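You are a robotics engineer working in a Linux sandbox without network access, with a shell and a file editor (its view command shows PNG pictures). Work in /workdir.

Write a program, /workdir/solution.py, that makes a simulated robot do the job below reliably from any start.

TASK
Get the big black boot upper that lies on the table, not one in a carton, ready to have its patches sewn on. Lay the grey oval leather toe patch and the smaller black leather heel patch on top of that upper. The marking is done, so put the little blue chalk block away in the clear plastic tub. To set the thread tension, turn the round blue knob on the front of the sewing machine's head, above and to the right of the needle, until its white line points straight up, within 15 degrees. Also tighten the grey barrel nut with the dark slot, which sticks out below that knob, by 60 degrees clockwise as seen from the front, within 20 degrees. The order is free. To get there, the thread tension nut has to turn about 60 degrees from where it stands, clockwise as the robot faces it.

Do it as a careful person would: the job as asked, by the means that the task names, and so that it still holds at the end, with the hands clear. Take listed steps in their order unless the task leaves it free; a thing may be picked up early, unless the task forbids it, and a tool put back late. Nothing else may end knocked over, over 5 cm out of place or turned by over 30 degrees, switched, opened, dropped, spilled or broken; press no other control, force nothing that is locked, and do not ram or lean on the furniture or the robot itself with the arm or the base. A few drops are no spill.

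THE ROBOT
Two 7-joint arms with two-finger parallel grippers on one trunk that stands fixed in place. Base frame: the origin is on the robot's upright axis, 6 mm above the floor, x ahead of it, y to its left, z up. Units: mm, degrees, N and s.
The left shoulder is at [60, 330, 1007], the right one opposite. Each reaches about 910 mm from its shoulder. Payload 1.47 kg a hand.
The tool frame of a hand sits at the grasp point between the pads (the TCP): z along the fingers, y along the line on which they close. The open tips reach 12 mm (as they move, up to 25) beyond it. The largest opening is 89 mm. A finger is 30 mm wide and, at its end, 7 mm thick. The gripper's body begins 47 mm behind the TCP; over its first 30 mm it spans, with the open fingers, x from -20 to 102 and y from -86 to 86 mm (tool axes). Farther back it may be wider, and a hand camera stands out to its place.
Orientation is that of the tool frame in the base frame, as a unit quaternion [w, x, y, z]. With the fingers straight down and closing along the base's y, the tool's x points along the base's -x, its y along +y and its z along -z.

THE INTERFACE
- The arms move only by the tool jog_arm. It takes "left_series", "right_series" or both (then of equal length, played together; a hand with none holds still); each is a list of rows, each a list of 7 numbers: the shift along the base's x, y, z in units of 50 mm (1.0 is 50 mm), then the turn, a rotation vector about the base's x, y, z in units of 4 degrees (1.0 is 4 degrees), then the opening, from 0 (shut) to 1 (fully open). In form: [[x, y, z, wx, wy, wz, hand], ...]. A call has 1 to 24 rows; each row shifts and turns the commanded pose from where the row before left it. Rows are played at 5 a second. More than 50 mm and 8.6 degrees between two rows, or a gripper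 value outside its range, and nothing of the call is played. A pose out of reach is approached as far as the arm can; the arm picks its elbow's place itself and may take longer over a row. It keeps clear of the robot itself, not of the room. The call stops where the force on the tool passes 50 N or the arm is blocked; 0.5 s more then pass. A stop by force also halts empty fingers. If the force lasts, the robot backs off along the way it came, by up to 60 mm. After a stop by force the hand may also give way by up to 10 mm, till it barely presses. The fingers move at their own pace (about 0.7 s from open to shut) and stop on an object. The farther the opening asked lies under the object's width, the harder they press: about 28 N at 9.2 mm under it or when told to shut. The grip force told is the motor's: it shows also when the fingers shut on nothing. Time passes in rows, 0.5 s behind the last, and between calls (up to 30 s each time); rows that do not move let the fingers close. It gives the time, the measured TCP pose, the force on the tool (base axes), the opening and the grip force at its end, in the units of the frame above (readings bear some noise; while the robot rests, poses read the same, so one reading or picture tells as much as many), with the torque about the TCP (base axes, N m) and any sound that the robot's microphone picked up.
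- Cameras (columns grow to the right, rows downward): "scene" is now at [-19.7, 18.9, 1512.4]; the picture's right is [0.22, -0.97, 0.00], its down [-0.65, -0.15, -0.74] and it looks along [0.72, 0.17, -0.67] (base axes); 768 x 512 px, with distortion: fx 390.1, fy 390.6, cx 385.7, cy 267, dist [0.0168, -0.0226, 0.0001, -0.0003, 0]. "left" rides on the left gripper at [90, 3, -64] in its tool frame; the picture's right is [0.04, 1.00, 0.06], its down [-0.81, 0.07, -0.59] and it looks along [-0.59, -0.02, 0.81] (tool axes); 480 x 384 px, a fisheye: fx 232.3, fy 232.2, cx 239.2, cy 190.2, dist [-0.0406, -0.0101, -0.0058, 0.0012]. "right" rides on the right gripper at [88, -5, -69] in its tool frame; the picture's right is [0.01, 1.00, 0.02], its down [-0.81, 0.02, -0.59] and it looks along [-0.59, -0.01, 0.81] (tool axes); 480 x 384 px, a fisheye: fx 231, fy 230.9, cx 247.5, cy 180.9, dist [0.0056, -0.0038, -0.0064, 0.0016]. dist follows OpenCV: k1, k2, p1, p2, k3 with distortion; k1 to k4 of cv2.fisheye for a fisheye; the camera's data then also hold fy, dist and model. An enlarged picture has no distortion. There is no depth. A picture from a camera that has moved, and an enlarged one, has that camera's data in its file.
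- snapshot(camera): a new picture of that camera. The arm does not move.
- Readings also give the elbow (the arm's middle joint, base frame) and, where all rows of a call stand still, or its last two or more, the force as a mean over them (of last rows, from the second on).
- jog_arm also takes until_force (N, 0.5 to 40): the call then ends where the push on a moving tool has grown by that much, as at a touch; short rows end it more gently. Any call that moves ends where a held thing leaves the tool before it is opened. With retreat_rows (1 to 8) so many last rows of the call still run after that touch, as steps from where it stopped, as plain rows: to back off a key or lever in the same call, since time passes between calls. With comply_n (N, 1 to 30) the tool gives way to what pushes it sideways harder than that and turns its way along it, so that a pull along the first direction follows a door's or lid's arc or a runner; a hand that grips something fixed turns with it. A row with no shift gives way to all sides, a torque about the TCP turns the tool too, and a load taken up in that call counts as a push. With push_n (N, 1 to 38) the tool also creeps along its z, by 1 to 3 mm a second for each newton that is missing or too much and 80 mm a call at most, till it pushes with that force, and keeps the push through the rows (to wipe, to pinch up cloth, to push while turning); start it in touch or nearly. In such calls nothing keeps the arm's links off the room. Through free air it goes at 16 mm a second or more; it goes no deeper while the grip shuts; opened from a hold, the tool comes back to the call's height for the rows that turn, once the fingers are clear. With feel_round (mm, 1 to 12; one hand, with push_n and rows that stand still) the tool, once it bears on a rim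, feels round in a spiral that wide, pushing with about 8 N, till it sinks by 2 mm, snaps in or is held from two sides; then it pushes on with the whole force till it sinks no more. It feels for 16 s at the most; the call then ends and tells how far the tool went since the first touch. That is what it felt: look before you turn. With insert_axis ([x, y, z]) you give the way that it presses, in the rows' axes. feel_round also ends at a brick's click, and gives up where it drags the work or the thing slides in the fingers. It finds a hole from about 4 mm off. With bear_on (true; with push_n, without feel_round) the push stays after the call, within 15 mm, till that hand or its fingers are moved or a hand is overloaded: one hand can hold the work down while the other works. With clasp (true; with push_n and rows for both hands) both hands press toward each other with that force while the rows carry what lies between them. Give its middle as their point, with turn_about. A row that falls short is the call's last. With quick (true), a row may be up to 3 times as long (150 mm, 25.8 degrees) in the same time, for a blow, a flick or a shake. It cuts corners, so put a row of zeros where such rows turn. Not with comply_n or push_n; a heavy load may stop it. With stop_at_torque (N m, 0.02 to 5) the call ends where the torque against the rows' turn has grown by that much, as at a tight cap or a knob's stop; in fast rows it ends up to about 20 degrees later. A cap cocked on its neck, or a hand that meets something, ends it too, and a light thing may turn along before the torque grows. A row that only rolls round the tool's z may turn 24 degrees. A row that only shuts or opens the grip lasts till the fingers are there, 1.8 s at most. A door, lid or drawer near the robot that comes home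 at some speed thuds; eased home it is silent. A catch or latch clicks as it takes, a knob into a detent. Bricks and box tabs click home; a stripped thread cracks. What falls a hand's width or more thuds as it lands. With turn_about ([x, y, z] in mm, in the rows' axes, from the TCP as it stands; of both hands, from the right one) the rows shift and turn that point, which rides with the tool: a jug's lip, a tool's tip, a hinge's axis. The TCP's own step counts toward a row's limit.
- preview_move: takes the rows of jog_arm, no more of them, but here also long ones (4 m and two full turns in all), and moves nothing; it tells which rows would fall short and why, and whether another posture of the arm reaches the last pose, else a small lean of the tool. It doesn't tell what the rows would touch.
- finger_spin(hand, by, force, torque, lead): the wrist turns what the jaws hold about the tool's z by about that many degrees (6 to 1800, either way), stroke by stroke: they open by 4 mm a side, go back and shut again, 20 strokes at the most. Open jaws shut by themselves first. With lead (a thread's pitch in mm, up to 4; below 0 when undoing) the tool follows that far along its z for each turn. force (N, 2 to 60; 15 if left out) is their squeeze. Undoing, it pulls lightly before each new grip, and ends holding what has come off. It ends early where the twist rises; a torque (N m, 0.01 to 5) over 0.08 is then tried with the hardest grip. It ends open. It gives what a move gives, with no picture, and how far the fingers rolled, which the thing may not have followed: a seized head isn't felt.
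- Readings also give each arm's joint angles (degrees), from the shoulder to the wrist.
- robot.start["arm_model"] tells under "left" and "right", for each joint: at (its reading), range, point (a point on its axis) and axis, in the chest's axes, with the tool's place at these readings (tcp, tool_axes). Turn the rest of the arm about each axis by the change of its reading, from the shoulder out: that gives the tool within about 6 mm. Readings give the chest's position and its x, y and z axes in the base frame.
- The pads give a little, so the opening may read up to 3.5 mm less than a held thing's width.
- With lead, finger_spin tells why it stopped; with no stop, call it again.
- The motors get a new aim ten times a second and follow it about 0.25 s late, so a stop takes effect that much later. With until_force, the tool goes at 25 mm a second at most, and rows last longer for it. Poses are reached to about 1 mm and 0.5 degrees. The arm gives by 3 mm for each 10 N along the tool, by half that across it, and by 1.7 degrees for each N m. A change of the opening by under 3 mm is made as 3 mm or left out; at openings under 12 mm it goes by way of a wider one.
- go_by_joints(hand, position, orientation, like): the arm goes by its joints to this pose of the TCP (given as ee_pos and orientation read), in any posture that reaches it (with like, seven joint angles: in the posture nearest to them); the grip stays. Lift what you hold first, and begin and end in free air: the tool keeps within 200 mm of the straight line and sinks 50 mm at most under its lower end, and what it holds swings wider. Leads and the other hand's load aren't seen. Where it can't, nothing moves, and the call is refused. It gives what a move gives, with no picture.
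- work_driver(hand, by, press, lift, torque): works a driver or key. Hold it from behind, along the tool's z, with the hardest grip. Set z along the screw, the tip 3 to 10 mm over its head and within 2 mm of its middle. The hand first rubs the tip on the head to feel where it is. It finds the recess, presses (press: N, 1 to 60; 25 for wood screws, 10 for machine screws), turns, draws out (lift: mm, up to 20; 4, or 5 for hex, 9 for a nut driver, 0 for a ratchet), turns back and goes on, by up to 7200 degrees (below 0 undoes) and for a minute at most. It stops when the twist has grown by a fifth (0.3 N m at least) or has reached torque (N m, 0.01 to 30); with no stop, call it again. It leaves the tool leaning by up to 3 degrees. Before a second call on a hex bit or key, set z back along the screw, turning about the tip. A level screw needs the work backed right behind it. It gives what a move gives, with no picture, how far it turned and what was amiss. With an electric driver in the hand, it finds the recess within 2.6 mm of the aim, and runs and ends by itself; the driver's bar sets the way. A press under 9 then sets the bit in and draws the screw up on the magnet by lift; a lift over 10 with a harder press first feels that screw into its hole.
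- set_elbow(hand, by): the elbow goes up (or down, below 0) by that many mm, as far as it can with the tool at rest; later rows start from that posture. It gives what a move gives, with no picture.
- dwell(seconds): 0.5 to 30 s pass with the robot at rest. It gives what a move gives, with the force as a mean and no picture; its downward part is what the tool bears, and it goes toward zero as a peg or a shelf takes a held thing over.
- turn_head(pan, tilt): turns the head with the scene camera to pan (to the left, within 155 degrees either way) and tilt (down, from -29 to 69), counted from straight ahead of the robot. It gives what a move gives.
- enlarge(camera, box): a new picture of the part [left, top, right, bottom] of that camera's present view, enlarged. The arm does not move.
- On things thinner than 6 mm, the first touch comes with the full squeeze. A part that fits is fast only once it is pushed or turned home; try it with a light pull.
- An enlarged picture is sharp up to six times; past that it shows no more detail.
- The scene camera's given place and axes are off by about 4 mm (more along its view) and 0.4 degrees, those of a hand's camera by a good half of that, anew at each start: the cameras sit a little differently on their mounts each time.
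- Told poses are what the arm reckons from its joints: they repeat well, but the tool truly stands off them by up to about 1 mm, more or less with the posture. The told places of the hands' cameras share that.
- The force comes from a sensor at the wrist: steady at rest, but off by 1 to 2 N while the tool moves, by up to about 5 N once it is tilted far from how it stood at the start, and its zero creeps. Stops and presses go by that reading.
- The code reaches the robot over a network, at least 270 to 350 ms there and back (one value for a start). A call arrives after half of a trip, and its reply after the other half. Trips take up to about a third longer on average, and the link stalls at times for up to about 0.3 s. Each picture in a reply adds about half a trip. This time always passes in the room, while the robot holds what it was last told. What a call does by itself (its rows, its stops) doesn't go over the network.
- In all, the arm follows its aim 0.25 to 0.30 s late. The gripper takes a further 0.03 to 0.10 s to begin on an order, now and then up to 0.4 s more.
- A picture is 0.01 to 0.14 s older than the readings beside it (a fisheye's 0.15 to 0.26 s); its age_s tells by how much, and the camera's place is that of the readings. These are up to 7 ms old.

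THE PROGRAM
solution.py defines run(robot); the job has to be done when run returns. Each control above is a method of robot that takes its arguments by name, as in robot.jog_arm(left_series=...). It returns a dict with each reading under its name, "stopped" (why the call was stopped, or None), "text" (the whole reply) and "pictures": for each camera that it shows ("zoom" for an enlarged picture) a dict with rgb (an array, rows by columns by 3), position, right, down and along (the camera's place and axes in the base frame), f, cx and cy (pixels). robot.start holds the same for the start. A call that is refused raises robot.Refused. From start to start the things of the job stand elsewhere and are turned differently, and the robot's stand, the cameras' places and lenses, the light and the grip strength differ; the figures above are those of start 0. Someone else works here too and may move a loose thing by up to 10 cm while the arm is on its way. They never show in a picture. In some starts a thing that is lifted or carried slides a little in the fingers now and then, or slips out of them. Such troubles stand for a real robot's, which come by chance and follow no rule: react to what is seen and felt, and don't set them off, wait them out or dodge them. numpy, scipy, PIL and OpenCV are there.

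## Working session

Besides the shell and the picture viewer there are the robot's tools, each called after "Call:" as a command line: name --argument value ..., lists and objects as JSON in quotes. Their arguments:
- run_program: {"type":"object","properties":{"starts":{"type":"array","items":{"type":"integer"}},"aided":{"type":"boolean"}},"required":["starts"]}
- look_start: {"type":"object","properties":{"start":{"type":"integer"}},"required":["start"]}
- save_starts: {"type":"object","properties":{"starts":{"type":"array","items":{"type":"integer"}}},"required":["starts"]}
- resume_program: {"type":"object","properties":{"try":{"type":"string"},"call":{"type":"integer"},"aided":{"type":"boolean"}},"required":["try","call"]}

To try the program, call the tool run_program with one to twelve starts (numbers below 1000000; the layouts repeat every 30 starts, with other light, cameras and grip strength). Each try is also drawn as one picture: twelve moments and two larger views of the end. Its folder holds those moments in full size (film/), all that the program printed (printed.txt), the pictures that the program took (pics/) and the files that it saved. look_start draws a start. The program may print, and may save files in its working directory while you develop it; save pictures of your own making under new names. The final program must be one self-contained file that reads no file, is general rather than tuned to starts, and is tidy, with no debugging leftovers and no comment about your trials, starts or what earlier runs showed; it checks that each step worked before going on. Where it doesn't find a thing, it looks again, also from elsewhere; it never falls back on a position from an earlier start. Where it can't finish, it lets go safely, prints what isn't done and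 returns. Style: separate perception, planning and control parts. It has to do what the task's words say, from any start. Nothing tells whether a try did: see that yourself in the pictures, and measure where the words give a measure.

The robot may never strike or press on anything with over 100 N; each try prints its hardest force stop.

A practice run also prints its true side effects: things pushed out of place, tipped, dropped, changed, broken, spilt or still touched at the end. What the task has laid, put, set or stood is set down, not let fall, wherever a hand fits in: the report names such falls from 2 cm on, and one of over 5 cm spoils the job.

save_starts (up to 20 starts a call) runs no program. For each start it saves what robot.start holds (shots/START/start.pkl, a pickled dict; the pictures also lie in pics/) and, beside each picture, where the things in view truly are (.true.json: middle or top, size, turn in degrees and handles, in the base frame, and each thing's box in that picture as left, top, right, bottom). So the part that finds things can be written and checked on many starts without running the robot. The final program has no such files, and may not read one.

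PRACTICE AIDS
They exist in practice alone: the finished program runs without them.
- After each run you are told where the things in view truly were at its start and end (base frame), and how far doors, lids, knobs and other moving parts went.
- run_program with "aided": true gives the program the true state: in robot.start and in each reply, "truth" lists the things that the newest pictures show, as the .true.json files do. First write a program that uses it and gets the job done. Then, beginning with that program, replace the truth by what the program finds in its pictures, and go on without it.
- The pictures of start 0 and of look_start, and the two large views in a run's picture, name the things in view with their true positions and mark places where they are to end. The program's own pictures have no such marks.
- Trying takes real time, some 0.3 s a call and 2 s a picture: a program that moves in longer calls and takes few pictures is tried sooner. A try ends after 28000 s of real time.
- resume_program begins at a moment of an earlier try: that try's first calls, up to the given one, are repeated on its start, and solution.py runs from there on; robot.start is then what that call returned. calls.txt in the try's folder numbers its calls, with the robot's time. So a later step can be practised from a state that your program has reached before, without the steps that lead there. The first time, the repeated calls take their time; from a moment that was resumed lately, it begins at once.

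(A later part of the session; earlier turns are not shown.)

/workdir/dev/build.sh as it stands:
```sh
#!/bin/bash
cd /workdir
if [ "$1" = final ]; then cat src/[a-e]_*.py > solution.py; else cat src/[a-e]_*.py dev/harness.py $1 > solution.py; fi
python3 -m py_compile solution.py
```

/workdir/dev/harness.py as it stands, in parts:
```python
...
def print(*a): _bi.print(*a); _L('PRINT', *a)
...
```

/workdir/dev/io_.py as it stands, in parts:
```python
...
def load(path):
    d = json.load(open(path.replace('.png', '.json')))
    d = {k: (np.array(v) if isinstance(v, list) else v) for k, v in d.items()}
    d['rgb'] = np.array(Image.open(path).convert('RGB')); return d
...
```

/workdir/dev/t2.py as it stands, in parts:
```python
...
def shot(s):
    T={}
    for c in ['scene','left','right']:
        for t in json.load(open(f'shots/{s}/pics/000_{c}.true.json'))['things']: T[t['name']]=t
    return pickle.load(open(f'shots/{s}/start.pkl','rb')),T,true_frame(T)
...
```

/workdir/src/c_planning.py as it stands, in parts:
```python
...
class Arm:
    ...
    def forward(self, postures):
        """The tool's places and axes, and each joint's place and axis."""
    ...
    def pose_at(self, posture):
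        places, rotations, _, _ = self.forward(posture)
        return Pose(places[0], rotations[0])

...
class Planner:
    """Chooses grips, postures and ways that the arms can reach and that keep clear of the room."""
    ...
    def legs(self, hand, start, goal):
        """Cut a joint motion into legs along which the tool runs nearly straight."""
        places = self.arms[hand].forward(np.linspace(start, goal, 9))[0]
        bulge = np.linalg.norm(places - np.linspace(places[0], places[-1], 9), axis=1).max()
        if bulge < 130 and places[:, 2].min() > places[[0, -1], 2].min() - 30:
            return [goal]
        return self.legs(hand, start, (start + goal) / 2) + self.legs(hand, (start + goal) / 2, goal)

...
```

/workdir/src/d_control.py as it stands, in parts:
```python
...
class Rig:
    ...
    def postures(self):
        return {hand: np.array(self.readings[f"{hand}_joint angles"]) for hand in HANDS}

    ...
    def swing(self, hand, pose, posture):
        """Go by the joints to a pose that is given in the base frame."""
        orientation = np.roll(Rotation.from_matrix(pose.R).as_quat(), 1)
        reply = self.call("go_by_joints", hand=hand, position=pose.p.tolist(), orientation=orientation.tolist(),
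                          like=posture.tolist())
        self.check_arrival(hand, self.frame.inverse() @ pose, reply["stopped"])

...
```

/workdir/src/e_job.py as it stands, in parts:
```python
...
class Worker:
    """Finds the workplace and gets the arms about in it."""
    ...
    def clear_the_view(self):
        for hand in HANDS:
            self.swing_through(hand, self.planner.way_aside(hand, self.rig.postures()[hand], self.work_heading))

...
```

```bash
cd /workdir && sed -n 1,18p runs/020_start9/log.txt | cut -c1-330; sed -n 30,42p runs/020_start9/log.txt | cut -c1-230; echo ------; sed -n 56,95p runs/020_start11/log.txt | cut -c1-260; grep -l "refused" runs/*/log.txt
```

```text
1 t=2 go_ l [ 208.5  200.7 1338.1] F [0.2, 0.2, -0.2] w 88.8 q [ 41 -25   0  72   0 133 -90]  
2 t=6 go_ l [  31.3  525.5 1337.8] F [0.0, 0.0, -0.1] w 88.8 q [-92 -25  -3  72  -1 133 -88]  
3 t=8 go_ l [ -12.9  829.3 1025. ] F [0.0, -0.4, -0.5] w 88.8 q [-97  30  -2  64   1 110 -61]  
4 t=10 go_ r [ 233.4 -236.  1338.4] F [0.1, 0.2, -0.1] w 88.8 q [ 29 -25   0  72   0 133 -90]  
5 t=13 go_ r [  36.2 -525.8 1337.9] F [-0.2, -0.1, 0.0] w 88.8 q [-91 -25  -3  72  -2 133 -88]  
6 t=16 go_ r [   1.1 -830.8 1025.5] F [-0.1, -0.2, -0.2] w 88.8 q [-95  30  -2  65   1 110 -61]  
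7 turn_head {'pan': -6.7, 'tilt': 42}
8 snapshot {'camera': 'scene'}
  > find_bench Pose([684.1 -91.4 761.8] z[0. 0. 1.] x[1.   0.05 0.  ]) (0.0s) 
9 enlarge {'camera': 'scene', 'box': [379, 129, 572, 308]}
  > find_bench Pose([686.8 -92.2 759.7] z[0. 0. 1.] x[1.   0.04 0.  ]) (0.0s) 
  > plan_turning Plan(right q[ 42.  12.   0. 131.  47. -62. -26.] Pose([-96.9   0.  368. ] z[ 1.  0. -0.] x[0. 0. 1.]) .. Pose([-96.9   0.  368. ] z[ 1.  0. -0.] x[ 0.   -0.64  0.77])) (0.8s) 
  > route [[ 11.5 -13.4  -6.1  89.4  27.3  34.3 -40.1], [ 42.9   5.9   4.8  95.2  32.7 -65.4 -28.6], [ 42.4  11.7   0.  130.6  46.7 -62.1 -26.4]] (0.0s) 
10 t=21 go_ r [-202.3 -618.6  440.7] F [0.2, -0.1, 0.3] w 88.8 q [-41   8  -5  77  14  72 -50]  
     TRUE grey toe patch [-116.3 -225.1    7.3] {'lies_open': 1.0} [[-146, -270, 7], [-79, -265, 7], [-97, -181, 7], [-142, -184, 7]]
     TRUE boot upper at the machine [  7.2 216.1  24.3] {'lies_open': 0.93} 
     TRUE black heel patch [-115.1  -75.     7.3] {'lies_open': 1.0} [[-145, -118, 7], [-86, -118, 7], [-93, -32, 7], [-137, -31, 7]]
     TRUE blue chalk holder [ 24.2 456.6  20.3] {'yaw': -74.0, 'tilt': 0} 
  > route [[-101.9   22.6    4.6   58.2  -48.   123.6   -5.9], [ 51.8  17.3   7.6 120.7 -68.7  87.2  31.7], [  53.1   16.2    0.   103.6 -108.8   60.5   79.8]] (0.0s) 
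15 t=32 go_ l [-839.1  869.3  448.8] F [0.5, -0.4, -0.6] w 88.8 q [-99  22   0  58 -46 123  -7]  
16 t=35 go_ l [-235.9  796.6  325.4] F [0.7, 0.3, -0.4] w 88.8 q [-22  20   2  90 -57 104  12]  
17 t=38 go_ l [-211.7  189.   177.2] F [0.2, 0.0, 0.5] w 88.8 q [ 51  17   9 121 -69  88  32]  
18 t=41 go_ l [-96.5  -0.4 368.2] F [0.6, -0.7, 0.4] w 88.8 q [  52   16    2  104 -109   61   80]  
19 t=42 jog l [-97.2   0.4 367.8] F [0.4, -0.8, 0.4] w 47.6 q [  52   16    2  104 -109   61   80]  
20 t=45 jog l [-97.4  -0.4 367.8] F [0.6, -0.9, 0.6] w 47.6 q [  52   16    1  104 -109   60   40]  
21 snapshot {'camera': 'left'}
22 enlarge {'camera': 'left', 'box': [183, 155, 301, 251]}
23 t=50 jog l [-96.9  -0.4 367.5] F [0.7, -0.9, 0.4] w 47.6 q [  49   16    5  104 -109   62  119]  
24 snapshot {'camera': 'left'}
25 enlarge {'camera': 'left', 'box': [174, 148, 294, 254]}
  > reconcile Dial([-19.    2.5 374.3] -70) (0.0s) {'cam': array([-11. ,  -1.9])}
------
  > adjust None (0.1s) 
  > attempt None (1.1s) 
  > plan_turning Plan(left q[ 59.  37.   0. 106.  65. -72. -33.] Pose([-102.9   46.5  296.5] z[ 1.  0. -0.] x[0. 0. 1.]) .. Pose([-102.9   46.5  296.5] z[ 1.  0. -0.] x[ 0.   -0.64  0.77])) (0.8s) 
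  > route [[ 52.   -0.3  -2.7 137.2  43.4 -19.1 -72.6], [ 35.7 -17.3   3.9  90.6   5.3  33.8 -62.2], [-35.8   2.3  -0.6  59.   28.   80.8 -66.9], [-98.3  30.    0.   65.    0.  110.  -60. ]] (0.0s) 
37 t=72 go_ r [-152.6  124.6  273.8] F [0.5, 0.0, 0.1] w 43.6 q [ 41   0   9 137  44 -19 -73]  
38 t=74 go_ r [-203.8  111.   722. ] F [-0.1, 0.2, 0.0] w 43.6 q [ 36 -17   4  90   6  34 -62]  
39 t=77 go_ r [-111.  -460.9  652.8] F [0.6, 0.8, 0.2] w 43.6 q [-22   2 -15  59  29  81 -67]  
40 t=79 go_ r [-322.9 -719.8  436. ] F [0.6, 0.3, 0.2] w 43.6 q [-60  16  -7  62  14  96 -64]  
41 t=81 go_ r [-670.7 -736.3  272.5] F [0.3, -1.1, -0.1] w 43.6 q [-99  30   1  65   0 110 -60]  
  > route [[ -3.   11.4   3.2  62.4  25.8  41.8 -38.1], [ 57.3  14.7  -9.2 103.5  26.8 -72.7 -30.8], [ 59.1  36.7   0.  105.8  64.5 -71.7 -33.4]] (0.0s) 
42 t=83 go_ l [-140.4  869.9  419.1] F [0.1, 0.2, -0.3] w 88.7 q [-50  21   1  63  13  76 -49]  
43 t=85 go_ l [ 68.3 379.2 673.1] F [0.1, -0.7, 0.1] w 88.7 q [ -4  11   4  62  25  42 -37]  
  ! measure TROUBLE go_by_joints was refused: it found no way there; nothing moved
  ! attempt TROUBLE go_by_joints was refused: it found no way there; nothing moved
PRINT RETRY tightening the tension nut go_by_joints was refused: it found no way there; nothing moved
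  > plan_turning Plan(left q[ 79.  39. -25. 107.  72. -61. -27.] Pose([-102.9   46.5  296.5] z[ 1.  0. -0.] x[0. 0. 1.]) .. Pose([-102.9   46.5  296.5] z[ 1.  0. -0.] x[ 0.   -0.64  0.77])) (1.0s) 
  > route [[ 55.8  12.  -27.6  68.   21.7 -50.8 -35.5], [ 61.8  17.6 -11.1  88.6  13.7 -12.7 -47.3], [ 73.8  13.6 -17.6 113.5  74.6 -36.5 -35.9], [ 79.4  39.1 -25.  107.3  71.7 -60.9 -27.2]] (0.0s) 
45 t=89 go_ l [-170.4  215.7  918.9] F [-0.8, 0.2, -0.2] w 88.7 q [ 52  11 -23  68  21 -51 -37]  
46 t=91 go_ l [-127.3 -143.7  558. ] F [-0.8, -0.7, -0.6] w 88.7 q [ 62  18 -12  89  12 -13 -45]  
47 t=93 go_ l [-111.2   34.2  354.1] F [0.1, 0.1, 0.7] w 88.7 q [ 70  13 -13 114  74 -37 -36]  
48 t=98 go_ l [-103.    47.   296.6] F [-0.4, 0.1, -0.3] w 88.7 q [-60 -84  82 128 -28  -9 108]  
49 t=99 jog l [-102.9   46.1  295.8] F [-0.2, 0.1, 0.0] w 48.4 q [-60 -84  82 127 -28  -9 108]  
50 t=102 jog l [-103.2   46.9  296.8] F [-0.4, 0.1, -0.3] w 48.4 q [-61 -84  79 125 -45  -9  85]  
51 snapshot {'camera': 'left'}
52 enlarge {'camera': 'left', 'box': [169, 100, 308, 225]}
53 t=107 jog l [-103.    46.7  296.7] F [-0.4, 0.2, -0.2] w 48.4 q [-60 -84  86 129  -3  -9 126]  
54 snapshot {'camera': 'left'}
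55 enlarge {'camera': 'left', 'box': [169, 98, 311, 226]}
  > reconcile Dial([-25.   46.8 297.1] 10) (0.0s) {'slot': 0.54, 'cam': array([-3.3,  0.5])}
  > sight Dial([-25.   46.8 297.1] 10) (1.4s) 
56 t=110 jog l [-79.   46.5 297.3] F [-0.3, 0.1, -0.2] w 0.0 q [-65 -84  87 125  -3 -10 126]  
57 t=113 jog l [-50.2  47.2 297.6] F [-1.1, 0.4, -0.2] w 0.0 q [-70 -83  87 121  -2 -11 125] {'until_force': 4.0} stopped in row 12 (left hand): the force on the tool changed by as much as was asked; the commanded pose now lies on the row's line, as far along 
58 t=115 jog l [-69.8  46.9 298.1] F [-0.3, 0.3, -0.1] w 0.0 q [-67 -83  87 124  -2 -11 125]  
  > measure [left, Pose([-102.9   46.8  297.1] z[ 1.  0. -0.] x[0. 0. 1.]), Dial([-25.7  46.8 297.1] 10)] (2.4s) 
59 t=116 jog l [-68.7  46.5 296.6] F [-0.3, 0.3, -0.3] w 43.6 q [-67 -84  86 124  -6 -11 119]  
60 t=119 jog l [-38.1  46.2 297. ] F [-0.5, 0.3, 0.0] w 43.6 q [-73 -84  87 118  -6 -12 119] {'until_force': 4.0} 
61 t=121 jog l [-38.3  46.7 296.7] F [-0.6, 1.5, -0.3] w 24.5 q [-73 -84  87 119  -6 -12 119]  
62 t=124 jog l [-38.4  46.6 296.9] F [-0.1, 0.3, -0.3] w 24.5 q [-73 -84  82 116 -32 -11  84] {'stop_at_torque': 1.2} 
     TRUE thread tension nut [ -8.8  46.6 296.7] {'now': 59.5} 
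63 t=126 jog l [-38.4  46.6 296.9] F [-0.4, -0.1, -0.1] w 44.5 q [-73 -84  82 116 -33 -11  84]  
runs/018_start15/log.txt
runs/020_start11/log.txt
runs/020_start9/log.txt
```

```bash
cd /workdir && cat dev/t2.py; python3 - <<'E'
import pickle,glob
s=pickle.load(open(sorted(glob.glob('shots/*/start.pkl'))[0],'rb'))
import numpy as np
np.set_printoptions(precision=2,suppress=True)
for h in ('left','right'):
    m=s['arm_model'][h]
    for k in m: print(h,k,np.array(m[k]).tolist())
E
```

```text
import sys,json,pickle,time,glob; sys.path.insert(0,'dev')
exec(''.join(open(f).read() for f in sorted(glob.glob('src/[a-e]_*.py'))))
np.set_printoptions(precision=0,suppress=True,linewidth=200)
def true_frame(T):
    u=np.array(T['boot upper at the machine']['own_corners']); v=u[2]-u[1]
    yaw=np.degrees(np.arctan2(v[1],v[0])-np.arctan2(139,486)+0.01)
    return Pose(np.array(T['blue pre-tension knob']['pivot'])-368*Z,turn(Z,yaw))
def shot(s):
    T={}
    for c in ['scene','left','right']:
        for t in json.load(open(f'shots/{s}/pics/000_{c}.true.json'))['things']: T[t['name']]=t
    return pickle.load(open(f'shots/{s}/start.pkl','rb')),T,true_frame(T)
def desc(p): return '(h%.0f l%.0f)'%(bearing(p.R[:,0]),np.degrees(np.arccos(min(1,-p.R[2,2]))))
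if __name__=='__main__':
  D=pickle.load(open('runs/009_start0/data.pkl','rb')); upper=find_upper(Picture(D['scene'],true_frame(D['truth'])))
  for s in map(int,sys.argv[1:]):
    d,T,F=shot(s); I=F.inverse(); P=Planner(d); P.bench=F; P.upper=upper
    rest={h:P.resting_posture(h,d['head pan, tilt'][0]) for h in HANDS}
    def show(n,f):
        t=time.time()
        try:
            p=f(); r=P.route(p.hand,rest[p.hand],p.posture); print(s,n,p.hand,p.posture,desc(p.poses[0]),desc(p.poses[-1]),len(r),'%.1fs'%(time.time()-t)); return p
        except Trouble as e: print(s,n,'TROUBLE',e,'%.1fs'%(time.time()-t))
    show('knob',lambda:P.plan_turning(KNOB_FACE,48,rest)); show('nut',lambda:P.plan_turning(NUT_FACE,48,rest))
    seats=[upper.centre + turn(Z, upper.heading)[:2, :2] @ seat for seat in PATCH_SEATS]
    for n,y,seat in (('heel',-78,seats[0]),('toe',-230,seats[1])): show(n,lambda:P.plan_transfer(Sheet(None,np.array([-104.,y]),90,5000),seat,rest))
    show('over',lambda:P.plan_overview(np.array([80.,500]),rest))
    t=T['clear tub']; P.tub=Tub(I.place(t['centre'])[:2],t['size'][2]/77); t=T['blue chalk holder']; c=Chalk(I@Pose(np.array(t['centre']),turn(Z,t['yaw'])),np.array(t['size']))
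    p=show('chalk',lambda:P.plan_chalk_grip(c,rest))
    if p:
        t=time.time(); held=Chalk(p.poses[1].inverse()@c.pose,c.size)
        try:
            carry,way=P.plan_chalk_release(p.hand,p.poses[0],held,p.opening-24,p.posture); print(s,'tub',len(carry),desc(way[-1]),'w',p.opening-24,'fall %.0f'%(way[-1].place(held.corner_centres())[:,2].min()-3),'%.1fs'%(time.time()-t))
        except Trouble as e: print(s,'TROUBLE',e)
left at [56.36, -18.28, -20.07, 79.71, -6.9, 117.38, -146.2]
left range [[-175.0, 175.0], [-116.0, 118.0], [-175.0, 175.0], [-3.0, 181.0], [-175.0, 175.0], [-95.0, 178.0], [-175.0, 175.0]]
left point [[60.0, 330.0, 0.0], [60.0, 330.0, 0.0], [9.1, 406.5, 278.2], [50.0, 377.5, 293.7], [278.1, 234.9, 519.4], [278.1, 234.9, 519.4], [341.0, 192.3, 422.3]]
left axis [[0.0, 0.0, -1.0], [0.8326, 0.5539, 0.0], [0.1737, -0.2611, -0.9495], [0.6015, 0.7916, -0.1077], [-0.7362, 0.4969, -0.4594], [0.5599, 0.8286, -0.0009], [0.001, 0.0004, 1.0]]
left slides [False, False, False, False, False, False, False]
left tcp [340.9, 192.2, 272.5]
left tool_axes [[-1.0, 0.0042, 0.001], [0.0042, 1.0, -0.0005], [-0.001, -0.0004, -1.0]]
right at [40.89, -12.73, 1.23, 74.45, 0.33, 118.25, -137.81]
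right range [[-175.0, 175.0], [-116.0, 118.0], [-175.0, 175.0], [-3.0, 181.0], [-175.0, 175.0], [-95.0, 178.0], [-175.0, 175.0]]
right point [[60.0, -330.0, 0.0], [60.0, -330.0, 0.0], [11.2, -372.3, 285.8], [49.2, -337.9, 297.4], [245.0, -159.5, 527.9], [245.0, -159.5, 527.9], [301.3, -108.3, 430.9]]
right axis [[0.0, 0.0, 1.0], [-0.6546, 0.756, 0.0], [-0.1666, -0.1442, 0.9754], [-0.6703, 0.7421, -0.0047], [0.652, 0.592, 0.4737], [-0.6723, 0.7403, 0.0003], [0.0001, 0.0005, -1.0]]
right slides [False, False, False, False, False, False, False]
right tcp [301.3, -108.3, 281.1]
right tool_axes [[-1.0, -0.001, -0.0001], [-0.001, 1.0, 0.0005], [0.0001, 0.0005, -1.0]]
```

```bash
cd /workdir && python3 - <<'E'
import re,glob,numpy as np
Q=[]
for f in glob.glob('runs/*/log.txt'):
    for l in open(f):
        m=re.search(r' (go_|jog) ([lr]) .* q \[([^\]]*)\]',l)
        if m: Q.append((f,m.group(1),m.group(2),[int(x) for x in m.group(3).split()]))
A=np.array([q[3] for q in Q]); print(len(A),A.min(0),A.max(0))
for i in np.argsort(A[:,5])[:14]: print(Q[i])
print()
for i in np.argsort(-A[:,5])[:5]: print(Q[i])
print()
for i in np.argsort(-A[:,3])[:5]: print(Q[i])
E
grep -n -B4 "RETRY" runs/018_start15/log.txt | cut -c1-250 | head -20
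```

```text
3254 [-159  -92  -86   22 -143  -83 -167] [106  81 113 176 167 158 160]
('runs/019_start15/log.txt', 'go_', 'l', [2, -1, 30, 137, 108, -83, 23])
('runs/019_start2/log.txt', 'jog', 'l', [24, -9, 2, 152, 76, -80, -35])
('runs/019_start2/log.txt', 'go_', 'l', [34, -9, 6, 123, 92, -80, 48])
('runs/019_start2/log.txt', 'jog', 'l', [21, -9, 5, 153, 75, -79, -74])
('runs/019_start2/log.txt', 'jog', 'l', [67, 41, -48, 146, 95, -79, 48])
('runs/019_start2/log.txt', 'go_', 'l', [24, -9, 2, 153, 75, -79, -35])
('runs/019_start2/log.txt', 'jog', 'l', [21, -10, 5, 153, 76, -79, -70])
('runs/019_start2/log.txt', 'jog', 'l', [24, -9, 2, 153, 76, -79, 5])
('runs/019_start2/log.txt', 'jog', 'l', [23, -9, 3, 153, 76, -79, -75])
('runs/019_start2/log.txt', 'jog', 'l', [22, -9, 4, 153, 75, -79, 5])
('runs/019_start2/log.txt', 'jog', 'l', [67, 41, -48, 146, 96, -79, 47])
('runs/020_start14/log.txt', 'jog', 'r', [56, 26, 8, 125, 60, -78, 3])
('runs/019_start2/log.txt', 'jog', 'l', [67, 37, -48, 144, 98, -78, 50])
('runs/020_start14/log.txt', 'jog', 'r', [54, 26, 9, 125, 60, -78, 13])

('runs/017_start15/log.txt', 'jog', 'l', [54, -3, -19, 25, -2, 158, -147])
('runs/017_start15/log.txt', 'jog', 'l', [54, -3, -18, 25, -4, 158, -147])
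('runs/017_start1/log.txt', 'jog', 'l', [46, 8, -13, 24, 3, 148, -144])
('runs/017_start1/log.txt', 'jog', 'l', [46, 8, -13, 24, 3, 148, -143])
('runs/018_start6/log.txt', 'go_', 'r', [-12, 6, 14, 100, -7, 136, -114])

('runs/018_start2/log.txt', 'jog', 'l', [-4, -57, 3, 176, -116, 50, 54])
('runs/018_start2/log.txt', 'jog', 'l', [7, -55, -3, 175, -114, 59, 122])
('runs/018_start2/log.txt', 'jog', 'l', [-1, -55, 4, 175, -112, 53, 64])
('runs/018_start2/log.txt', 'jog', 'l', [2, -55, 2, 175, -113, 54, 83])
('runs/018_start2/log.txt', 'jog', 'l', [-3, -56, 3, 175, -116, 49, 55])
59-  > route [[ 21.1 -15.4  25.3 170.5  44.6 -64.5 -18.1], [ 11.8  -2.4   0.  175.1  63.7 -86.8  -6.5]] (0.0s) 
60-38 t=68 go_ l [-278.3 -206.9  328.2] F [0.7, -0.4, -0.3] w 43.6 q [ 21 -15  25 170  45 -65 -19]  
61-  ! measure TROUBLE go_by_joints was refused: it found no way there; nothing moved
62-  ! attempt TROUBLE go_by_joints was refused: it found no way there; nothing moved
63:PRINT RETRY tightening the tension nut go_by_joints was refused: it found no way there; nothing moved
64-  > plan_turning Plan(left q[ 12.  -2.   0. 175.  64. -87.  -7.] Pose([-82.9  46.5 296.5] z[1. 0. 0.] x[0. 0. 1.]) .. Pose([-82.9  46.5 296.5] z[1. 0. 0.] x[ 0.   -0.64  0.77])) (0.4s) 
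65-  > route [[ 11.8  -2.4   0.  175.1  63.7 -86.8  -6.5]] (0.0s) 
66-  ! measure TROUBLE go_by_joints was refused: it found no way there; nothing moved
67-  ! attempt TROUBLE go_by_joints was refused: it found no way there; nothing moved
68:PRINT RETRY tightening the tension nut go_by_joints was refused: it found no way there; nothing moved
69-  > plan_turning Plan(left q[ 12.  -2.   0. 175.  64. -87.  -7.] Pose([-82.9  46.5 296.5] z[1. 0. 0.] x[0. 0. 1.]) .. Pose([-82.9  46.5 296.5] z[1. 0. 0.] x[ 0.   -0.64  0.77])) (0.4s) 
70-  > route [[ 11.8  -2.4   0.  175.1  63.7 -86.8  -6.5]] (0.0s) 
71-  ! measure TROUBLE go_by_joints was refused: it found no way there; nothing moved
72-  ! attempt TROUBLE go_by_joints was refused: it found no way there; nothing moved
73:PRINT RETRY tightening the tension nut go_by_joints was refused: it found no way there; nothing moved
74-  > plan_turning Plan(left q[ 12.  -2.   0. 175.  64. -87.  -7.] Pose([-82.9  46.5 296.5] z[1. 0. 0.] x[0. 0. 1.]) .. Pose([-82.9  46.5 296.5] z[1. 0. 0.] x[ 0.   -0.64  0.77])) (0.4s) 
75-  > route [[ 11.8  -2.4   0.  175.1  63.7 -86.8  -6.5]] (0.0s) 
76-  ! measure TROUBLE go_by_joints was refused: it found no way there; nothing moved
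77-  ! attempt TROUBLE go_by_joints was refused: it found no way there; nothing moved
78:PRINT RETRY tightening the tension nut go_by_joints was refused: it found no way there; nothing moved
```

View /workdir/runs/020_start11/film.png

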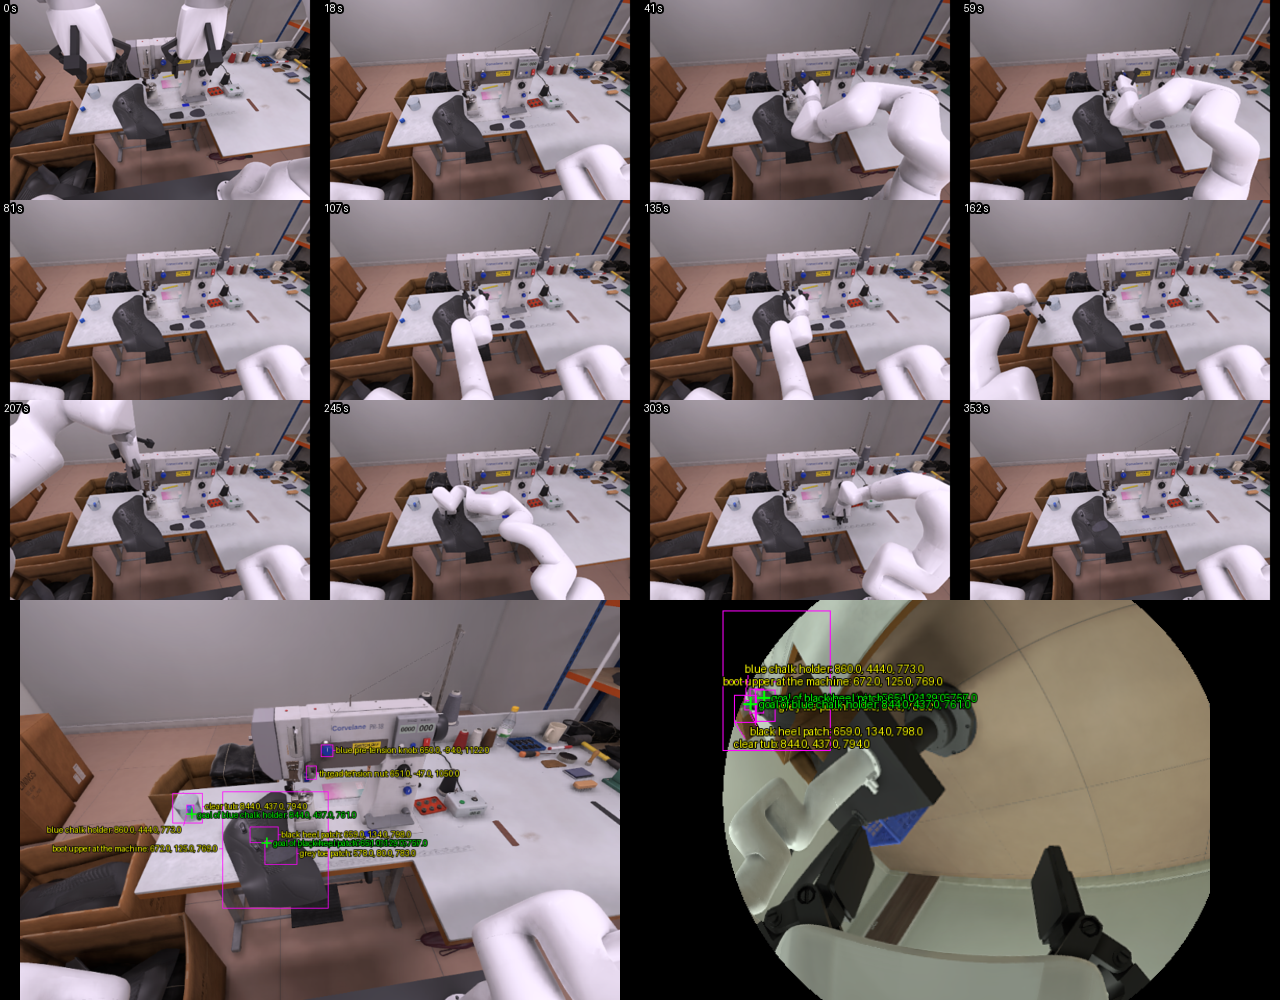

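```bash
cd /workdir && cat > /tmp/q.py <<'E'
import sys; sys.argv=['x']; exec(open('dev/t2.py').read().split("if __name__")[0])
d,T,F=shot(9); P=Planner(d)
for h,a,b in (('right',[11,-13,-6,89,27,35,-40],[42.9,5.9,4.8,95.2,32.7,-65.4,-28.6]),('left',[-4,11,4,62,25,42,-37],[57.3,14.7,-9.2,103.5,26.8,-72.7,-30.8]),('left',[-4,11,4,62,25,42,-37],[55.8,12,-27.6,68,21.7,-50.8,-35.5]),('left',[70,13,-13,114,74,-37,-36],[79.4,39.1,-25,107.3,71.7,-60.9,-27.2])):
    a=np.array(a,float);b=np.array(b,float)
    pl,R,pts,ax=P.arms[h].forward(np.linspace(a,b,5)); print(h,pl.round().tolist(),'elbow',pts[-1,3],'wrist',pts[-1,4],P.legs(h,a,b))
E
python3 /tmp/q.py; sed -n 8,14p runs/020_start9/calls.txt | cut -c1-400
```

```text
right [[610.0, -255.0, 1453.0], [632.0, -189.0, 1490.0], [619.0, -130.0, 1514.0], [576.0, -83.0, 1521.0], [507.0, -51.0, 1507.0]] elbow [ 117. -271. 1293.] wrist [ 354.  -11. 1303.] [array([ 43.,   6.,   5.,  95.,  33., -65., -29.])]
left [[725.0, 291.0, 1434.0], [746.0, 193.0, 1435.0], [716.0, 98.0, 1428.0], [636.0, 20.0, 1415.0], [515.0, -31.0, 1393.0]] elbow [ 134.  230. 1277.] wrist [ 362.  -21. 1185.] [array([ 57.,  15.,  -9., 104.,  27., -73., -31.])]
left [[725.0, 291.0, 1434.0], [723.0, 237.0, 1510.0], [679.0, 186.0, 1583.0], [599.0, 146.0, 1641.0], [491.0, 122.0, 1671.0]] elbow [ 140.  256. 1284.] wrist [ 414.   90. 1427.] [array([ 56.,  12., -28.,  68.,  22., -51., -36.])]
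left [[545.0, -62.0, 1105.0], [556.0, -55.0, 1083.0], [561.0, -49.0, 1067.0], [562.0, -46.0, 1057.0], [557.0, -47.0, 1050.0]] elbow [ 123.  116. 1204.] wrist [310. -81. 983.] [array([ 79.,  39., -25., 107.,  72., -61., -27.])]
8 17.3 s snapshot
9 17.9 s enlarge
10 21.1 s go_by_joints
11 24.0 s go_by_joints
12 28.1 s go_by_joints
13 30.2 s go_by_joints
14 32.4 s go_by_joints
```

```bash
cd /workdir && cat > dev/x_go.py <<'E'

def run(robot):
    w = Worker(robot); w.clear_the_view(); rig = w.rig
    out = open('go.txt','w')
    def go(hand, q):
        q = np.array(q, float); a = rig.postures()[hand]
        try:
            rig.swing(hand, w.planner.arms[hand].pose_at(q), q); b = rig.postures()[hand]
            res = 'ok' if np.abs(b-q).max() < 25 else 'SWAP'
        except Trouble as e: res = 'REFUSED ' + str(e)[:60]; b = a
        _bi.print(hand, np.round(a).astype(int).tolist(), np.round(q).astype(int).tolist(), np.round(b-q).astype(int).tolist(), res, file=out, flush=True)
        return res == 'ok'
    rng = np.random.default_rng(1)
    for hand, a, b in (('right',[11,-13,-6,89,27,35,-40],[42.9,5.9,4.8,95.2,32.7,-65.4,-28.6]),('left',[-4,11,4,62,25,42,-37],[57.3,14.7,-9.2,103.5,26.8,-72.7,-30.8]),('left',[70,13,-13,114,74,-37,-36],[79.4,39.1,-25,107.3,71.7,-60.9,-27.2])):
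        for off in (-140,):
            o = np.array([off,0,0,0,0,0,0]); 
            go(hand, a+o); go(hand, b+o); go(hand, b+o); go(hand, a+o)
            for s in (0.25,0.5,0.75,1): go(hand, a+o+s*(np.array(b)-a))
    hand = 'left'
    for k in range(110):
        q = rng.uniform((-120,-20,-40,60,-110,-85,-120),(-70,30,40,130,110,30,120))
        for leg in w.planner.legs(hand, rig.postures()[hand], q):
            if not go(hand, leg): break
E
dev/build.sh dev/x_go.py
```

```text
(no output)
```

Call:
run_program --starts '[9]' --aided true

```text
start 9: the program ran to its end; ended at 537 s after 181 calls; force stops 0; side effects: none; picture: runs/021_start9/film.png
truly, at the start (base frame, mm): grey toe patch middle [580.0, -322.0, 767.0], its own corners [[552.0, -368.0, 767.0], [619.0, -360.0, 767.0], [597.0, -277.0, 767.0], [553.0, -282.0, 767.0]], 100% lying open; boot upper at the machine middle [685.0, 124.0, 784.0], its own corners [[452.0, 169.0, 712.0], [458.0, -82.0, 725.0], [939.0, 72.0, 771.0], [808.0, 273.0, 767.0]], 93% lying open; black heel patch middle [575.0, -172.0, 767.0], its own corners [[547.0, -216.0, 767.0], [606.0, -214.0, 767.0], [595.0, -128.0, 767.0], [551.0, -129.0, 767.0]], 100% lying open; blue chalk holder middle [692.0, 365.0, 780.0], turned -74.0 degrees; clear tub middle [851.0, 393.0, 804.0], turned 136.0 degrees; blue pre-tension knob middle [664.0, -90.0, 1134.0], turned to -70.0 degrees (shut -90.0, open 90.0); thread tension nut middle [663.0, -44.0, 1063.0], turned to 0.0 degrees (shut -90.0, open 90.0); counter reset key middle [677.0, -311.0, 1126.0], slid to -0.0 (shut 0.0, open 2.0); back-tack key middle [679.0, -347.0, 1126.0], slid to -0.0 (shut 0.0, open 2.0); power switch middle [678.0, -386.0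, 1129.0], turned to 12.0 degrees (shut -12.0, open 12.0); half-stitch key middle [687.0, -27.0, 1038.0], slid to -0.0 (shut 0.0, open 2.0); large stitch key middle [687.0, -28.0, 1019.0], slid to -0.0 (shut 0.0, open 2.0); stitch length dial middle [692.0, -343.0, 1026.0], turned to 0.0 degrees (shut -60.0, open 60.0)
truly, at the end (base frame, mm): grey toe patch middle [580.0, -322.0, 767.0], its own corners [[552.0, -368.0, 767.0], [619.0, -360.0, 767.0], [597.0, -277.0, 767.0], [553.0, -282.0, 767.0]], 100% lying open; boot upper at the machine middle [685.0, 124.0, 784.0], its own corners [[452.0, 169.0, 712.0], [458.0, -82.0, 725.0], [939.0, 72.0, 771.0], [808.0, 273.0, 767.0]], 93% lying open; black heel patch middle [575.0, -172.0, 767.0], its own corners [[547.0, -216.0, 767.0], [606.0, -214.0, 767.0], [595.0, -128.0, 767.0], [551.0, -129.0, 767.0]], 100% lying open; blue chalk holder middle [692.0, 365.0, 780.0], turned -74.0 degrees; clear tub middle [851.0, 393.0, 804.0], turned 136.0 degrees; blue pre-tension knob middle [664.0, -90.0, 1134.0], turned to -70.0 degrees (shut -90.0, open 90.0); thread tension nut middle [663.0, -44.0, 1063.0], turned to 0.0 degrees (shut -90.0, open 90.0)
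truly, parts that move: blue pre-tension knob turns from -90 (shut) to 90 (open) degrees: -70 at the start, -70 to -70 on the way, -70 at the end; thread tension nut turns from -90 (shut) to 90 (open) degrees: 0 at the start, 0 to 0 on the way, 0 at the end; counter reset key slides from 0 (shut) to 2 (open) mm: -0 at the start, -0 to -0 on the way, -0 at the end; back-tack key slides from 0 (shut) to 2 (open) mm: -0 at the start, -0 to -0 on the way, -0 at the end; power switch turns from -12 (shut) to 12 (open) degrees: 12 at the start, 12 to 12 on the way, 12 at the end; half-stitch key slides from 0 (shut) to 2 (open) mm: -0 at the start, -0 to -0 on the way, -0 at the end; large stitch key slides from 0 (shut) to 2 (open) mm: -0 at the start, -0 to -0 on the way, -0 at the end; stitch length dial turns from -60 (shut) to 60 (open) degrees: 0 at the start, 0 to 0 on the way, 0 at the end
```

```bash
cd /workdir && head -24 runs/021_start9/go.txt | cut -c1-150; echo; tail -n +25 runs/021_start9/go.txt | grep -v ' ok' | cut -c1-150; grep -c ' ok' runs/021_start9/go.txt
python3 - <<'E'
import re,numpy as np
import matplotlib; matplotlib.use('Agg')
E
```

```text
right [-95, 30, -2, 65, 1, 110, -61] [-129, -13, -6, 89, 27, 35, -40] [4, 0, -3, 0, -2, 0, 1] ok
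right [-125, -13, -9, 89, 25, 35, -39] [-97, 6, 5, 95, 33, -65, -29] [-28, -19, -14, -6, -7, 100, -10] REFUSED go_by_joints was refused: it found no w
right [-125, -13, -9, 89, 25, 35, -39] [-97, 6, 5, 95, 33, -65, -29] [-28, -19, -14, -6, -7, 100, -10] REFUSED go_by_joints was refused: it found no w
right [-125, -13, -9, 89, 25, 35, -39] [-129, -13, -6, 89, 27, 35, -40] [4, 0, -3, 0, -2, 0, 1] ok
right [-125, -13, -9, 89, 25, 35, -39] [-121, -8, -3, 91, 28, 10, -37] [1, 0, -1, 0, -1, 0, 0] ok
right [-120, -8, -4, 91, 28, 10, -37] [-113, -4, -1, 92, 30, -15, -34] [2, 0, -1, 0, 2, 0, -2] ok
right [-111, -4, -2, 92, 32, -15, -36] [-105, 1, 2, 94, 31, -40, -31] [1, 0, -1, 0, 0, 0, 0] ok
right [-104, 1, 2, 94, 32, -40, -32] [-97, 6, 5, 95, 33, -65, -29] [-1, 0, 0, 0, 0, 0, 0] ok
left [-97, 30, -2, 65, 1, 110, -61] [-144, 11, 4, 62, 25, 42, -37] [6, 0, -7, 0, 2, 0, -1] ok
left [-138, 11, -3, 62, 27, 42, -38] [-83, 15, -9, 104, 27, -73, -31] [-56, -4, 6, -42, 1, 115, -7] REFUSED go_by_joints was refused: it found no way 
left [-138, 11, -3, 62, 27, 42, -38] [-83, 15, -9, 104, 27, -73, -31] [-56, -4, 6, -42, 1, 115, -7] REFUSED go_by_joints was refused: it found no way 
left [-138, 11, -3, 62, 27, 42, -38] [-144, 11, 4, 62, 25, 42, -37] [6, 0, -7, 0, 2, 0, -1] ok
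left [-138, 11, -3, 62, 27, 42, -38] [-129, 12, 1, 72, 25, 13, -35] [36, 5, -46, -3, 27, 6, -15] SWAP
left [-92, 16, -46, 69, 53, 20, -51] [-113, 13, -3, 83, 26, -15, -34] [-25, 2, 16, -17, -131, 12, 127] SWAP
left [-139, 15, 14, 66, -105, -3, 93] [-98, 14, -6, 93, 26, -44, -32] [-33, -13, 27, -4, -180, 70, 176] SWAP
left [-131, 1, 21, 89, -153, 26, 144] [-83, 15, -9, 104, 27, -73, -31] [75, 32, -104, 6, -171, 110, -144] SWAP
left [-8, 47, -113, 110, -145, 37, -175] [-70, 13, -13, 114, 74, -37, -36] [4, 0, -5, 1, -1, 1, 2] ok
left [-66, 13, -18, 115, 73, -36, -34] [-61, 39, -25, 107, 72, -61, -27] [40, 45, -67, 22, -66, 51, 106] SWAP
left [-20, 84, -92, 129, 6, -10, 79] [-61, 39, -25, 107, 72, -61, -27] [0, 0, 0, 0, 0, 0, 0] ok
left [-60, 39, -26, 108, 72, -61, -27] [-70, 13, -13, 114, 74, -37, -36] [2, 0, -3, 0, -1, 0, 1] ok
left [-68, 13, -16, 114, 73, -36, -35] [-68, 20, -16, 112, 73, -43, -34] [1, 0, -1, 0, 0, 0, 0] ok
left [-67, 19, -17, 112, 74, -42, -34] [-65, 26, -19, 111, 73, -49, -32] [1, 0, -2, 0, 1, 1, 0] ok
left [-64, 26, -21, 110, 74, -48, -32] [-63, 33, -22, 109, 72, -55, -29] [0, 0, 0, 0, 0, 0, 0] ok
left [-63, 32, -22, 109, 72, -55, -29] [-61, 39, -25, 107, 72, -61, -27] [1, 0, -1, 0, 0, 1, 0] ok

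left [-79, 14, 23, 73, 67, -63, -101] [-77, 23, 30, 93, -50, -84, 35] [84, -37, -84, 24, 181, 164, -178] SWAP
left [-99, 16, 10, 90, 80, -12, 76] [-101, 12, -7, 110, 12, -34, -13] [123, -37, -104, -5, 22, -7, -44] SWAP
left [-110, 16, -21, 69, -99, -66, -74] [-102, 9, 8, 98, -17, -37, 4] [117, -50, -86, -13, -142, 53, 98] SWAP
left [-69, -20, -12, 64, 30, -80, -104] [-93, -13, -3, 90, -11, -66, -13] [23, -7, -9, -26, 41, -14, -91] REFUSED go_by_joints was refused: it found n
left [-69, -20, -12, 64, 30, -80, -104] [-76, -17, 7, 91, -20, -46, -88] [21, -13, -6, -4, 181, 73, 169] SWAP
left [-78, -12, -1, 90, 84, -18, 74] [-108, 5, 2, 94, 9, -60, 67] [-12, -20, 8, 6, -179, 106, -177] SWAP
left [-94, -1, 8, 78, -87, -30, 32] [-98, 14, 0, 79, -9, -31, -11] [125, -38, -102, -16, -156, 41, 127] SWAP
left [-84, 8, 25, 74, -86, -41, -87] [-88, 8, -2, 92, -37, -38, 7] [116, -55, -72, -11, -116, 48, 64] SWAP
left [-73, -5, 6, 85, -63, -64, -103] [-95, -11, -14, 102, -30, -67, -49] [15, -24, 0, 8, 177, 114, 172] SWAP
left [-82, -10, 8, 117, 95, -67, 78] [-81, -8, -16, 127, -30, -52, 53] [-37, -17, 40, -5, 176, 87, -160] SWAP
156Traceback (most recent call last):
  File "<stdin>", line 2, in <module>
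ModuleNotFoundError: No module named 'matplotlib'
```

```bash
cd /workdir && python3 - <<'E'
s=open('dev/x_go.py').read()
i=s.index("    for hand, a, b in"); j=s.index("    hand = 'left'")
s=s[:i]+s[j:]
s=s.replace("range(110)","range(200)").replace("(-120,-20,-40,60,-110,-85,-120),(-70,30,40,130,110,30,120)","(-120,-30,-50,50,-165,15,-160),(-70,30,50,140,165,110,160)")
open('dev/x_go2.py','w').write(s)
E
dev/build.sh dev/x_go2.py
```

```text
(no output)
```

Call:
run_program --starts '[9]' --aided true

```text
start 9: the program ran to its end; ended at 1030 s after 340 calls; force stops 0; side effects: none; picture: runs/022_start9/film.png
truly, at the start (base frame, mm): grey toe patch middle [580.0, -322.0, 767.0], its own corners [[552.0, -368.0, 767.0], [619.0, -360.0, 767.0], [597.0, -277.0, 767.0], [553.0, -282.0, 767.0]], 100% lying open; boot upper at the machine middle [685.0, 124.0, 784.0], its own corners [[452.0, 169.0, 712.0], [458.0, -82.0, 725.0], [939.0, 72.0, 771.0], [808.0, 273.0, 767.0]], 93% lying open; black heel patch middle [575.0, -172.0, 767.0], its own corners [[547.0, -216.0, 767.0], [606.0, -214.0, 767.0], [595.0, -128.0, 767.0], [551.0, -129.0, 767.0]], 100% lying open; blue chalk holder middle [692.0, 365.0, 780.0], turned -74.0 degrees; clear tub middle [851.0, 393.0, 804.0], turned 136.0 degrees; blue pre-tension knob middle [664.0, -90.0, 1134.0], turned to -70.0 degrees (shut -90.0, open 90.0); thread tension nut middle [663.0, -44.0, 1063.0], turned to 0.0 degrees (shut -90.0, open 90.0); counter reset key middle [677.0, -311.0, 1126.0], slid to -0.0 (shut 0.0, open 2.0); back-tack key middle [679.0, -347.0, 1126.0], slid to -0.0 (shut 0.0, open 2.0); power switch middle [678.0, -386.0, 1129.0], turned to 12.0 degrees (shut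 -12.0, open 12.0); half-stitch key middle [687.0, -27.0, 1038.0], slid to -0.0 (shut 0.0, open 2.0); large stitch key middle [687.0, -28.0, 1019.0], slid to -0.0 (shut 0.0, open 2.0); stitch length dial middle [692.0, -343.0, 1026.0], turned to 0.0 degrees (shut -60.0, open 60.0)
truly, at the end (base frame, mm): grey toe patch middle [580.0, -322.0, 767.0], its own corners [[552.0, -368.0, 767.0], [619.0, -360.0, 767.0], [597.0, -277.0, 767.0], [553.0, -282.0, 767.0]], 100% lying open; boot upper at the machine middle [685.0, 124.0, 784.0], its own corners [[452.0, 169.0, 712.0], [458.0, -82.0, 725.0], [939.0, 72.0, 771.0], [808.0, 273.0, 767.0]], 93% lying open; black heel patch middle [575.0, -172.0, 767.0], its own corners [[547.0, -216.0, 767.0], [606.0, -214.0, 767.0], [595.0, -128.0, 767.0], [551.0, -129.0, 767.0]], 100% lying open; blue chalk holder middle [692.0, 365.0, 780.0], turned -74.0 degrees; clear tub middle [851.0, 393.0, 804.0], turned 136.0 degrees; blue pre-tension knob middle [664.0, -90.0, 1134.0], turned to -70.0 degrees (shut -90.0, open 90.0); thread tension nut middle [663.0, -44.0, 1063.0], turned to 0.0 degrees (shut -90.0, open 90.0)
truly, parts that move: blue pre-tension knob turns from -90 (shut) to 90 (open) degrees: -70 at the start, -70 to -70 on the way, -70 at the end; thread tension nut turns from -90 (shut) to 90 (open) degrees: 0 at the start, 0 to 0 on the way, 0 at the end; counter reset key slides from 0 (shut) to 2 (open) mm: -0 at the start, -0 to -0 on the way, -0 at the end; back-tack key slides from 0 (shut) to 2 (open) mm: -0 at the start, -0 to -0 on the way, -0 at the end; power switch turns from -12 (shut) to 12 (open) degrees: 12 at the start, 12 to 12 on the way, 12 at the end; half-stitch key slides from 0 (shut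) to 2 (open) mm: -0 at the start, -0 to -0 on the way, -0 at the end; large stitch key slides from 0 (shut) to 2 (open) mm: -0 at the start, -0 to -0 on the way, -0 at the end; stitch length dial turns from -60 (shut) to 60 (open) degrees: 0 at the start, 0 to 0 on the way, 0 at the end
```

```bash
cd /workdir && grep -v ' ok' runs/022_start9/go.txt | cut -c1-150; grep -c ' ok' runs/022_start9/go.txt
```

```text
left [-84, -2, -15, 112, -13, 54, 5] [-106, -1, 48, 137, 74, 66, -71] [50, 0, -49, 0, 0, -1, 0] SWAP
left [-101, 3, -22, 81, 47, 51, 72] [-101, 14, 15, 89, 121, 75, 99] [0, -10, -37, -8, -75, -24, -28] REFUSED go_by_joints was refused: it found no way
left [-85, 0, -11, 91, 38, 75, 76] [-81, 17, 26, 104, 138, 81, 0] [-4, -18, -37, -13, -100, -6, 76] REFUSED go_by_joints was refused: it found no way 
left [-96, 4, -1, 82, -158, 58, -116] [-99, -2, 38, 78, -158, 93, -140] [27, 0, -26, 0, -1, 0, -1] SWAP
left [-103, 25, -2, 77, -106, 60, -40] [-89, 0, -46, 125, -148, 94, 100] [-14, 25, 44, -48, 42, -33, -140] REFUSED go_by_joints was refused: it found 
left [-101, 22, -11, 98, 88, 86, 42] [-106, 28, -24, 114, 153, 87, 67] [5, -6, 12, -16, -66, -1, -25] REFUSED go_by_joints was refused: it found no wa
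left [-93, 6, -6, 87, 62, 47, 34] [-84, -22, -17, 135, 154, 109, -146] [-9, 28, 11, -48, -92, -62, 181] REFUSED go_by_joints was refused: it found no 
left [-70, -16, 20, 94, 94, 48, 13] [-102, 22, 41, 107, 159, 85, 106] [31, -38, -21, -13, -65, -37, -92] REFUSED go_by_joints was refused: it found no
left [-90, 16, 4, 96, 46, 63, 38] [-102, 4, 41, 128, 139, 104, 29] [12, 12, -36, -31, -93, -41, 9] REFUSED go_by_joints was refused: it found no way t
left [-84, 2, -27, 112, -70, 87, -93] [-104, 15, -14, 118, -150, 105, -93] [20, -14, -13, -6, 80, -18, 1] REFUSED go_by_joints was refused: it found n
left [-102, -10, -9, 77, -60, 59, -47] [-83, 17, -48, 65, -131, 49, -46] [-19, -27, 39, 13, 71, 10, -1] REFUSED go_by_joints was refused: it found no 
left [-90, -9, -36, 86, -60, 76, -7] [-87, 1, -34, 116, -164, 78, -107] [-3, -10, -2, -30, 104, -2, 100] REFUSED go_by_joints was refused: it found no
322
```

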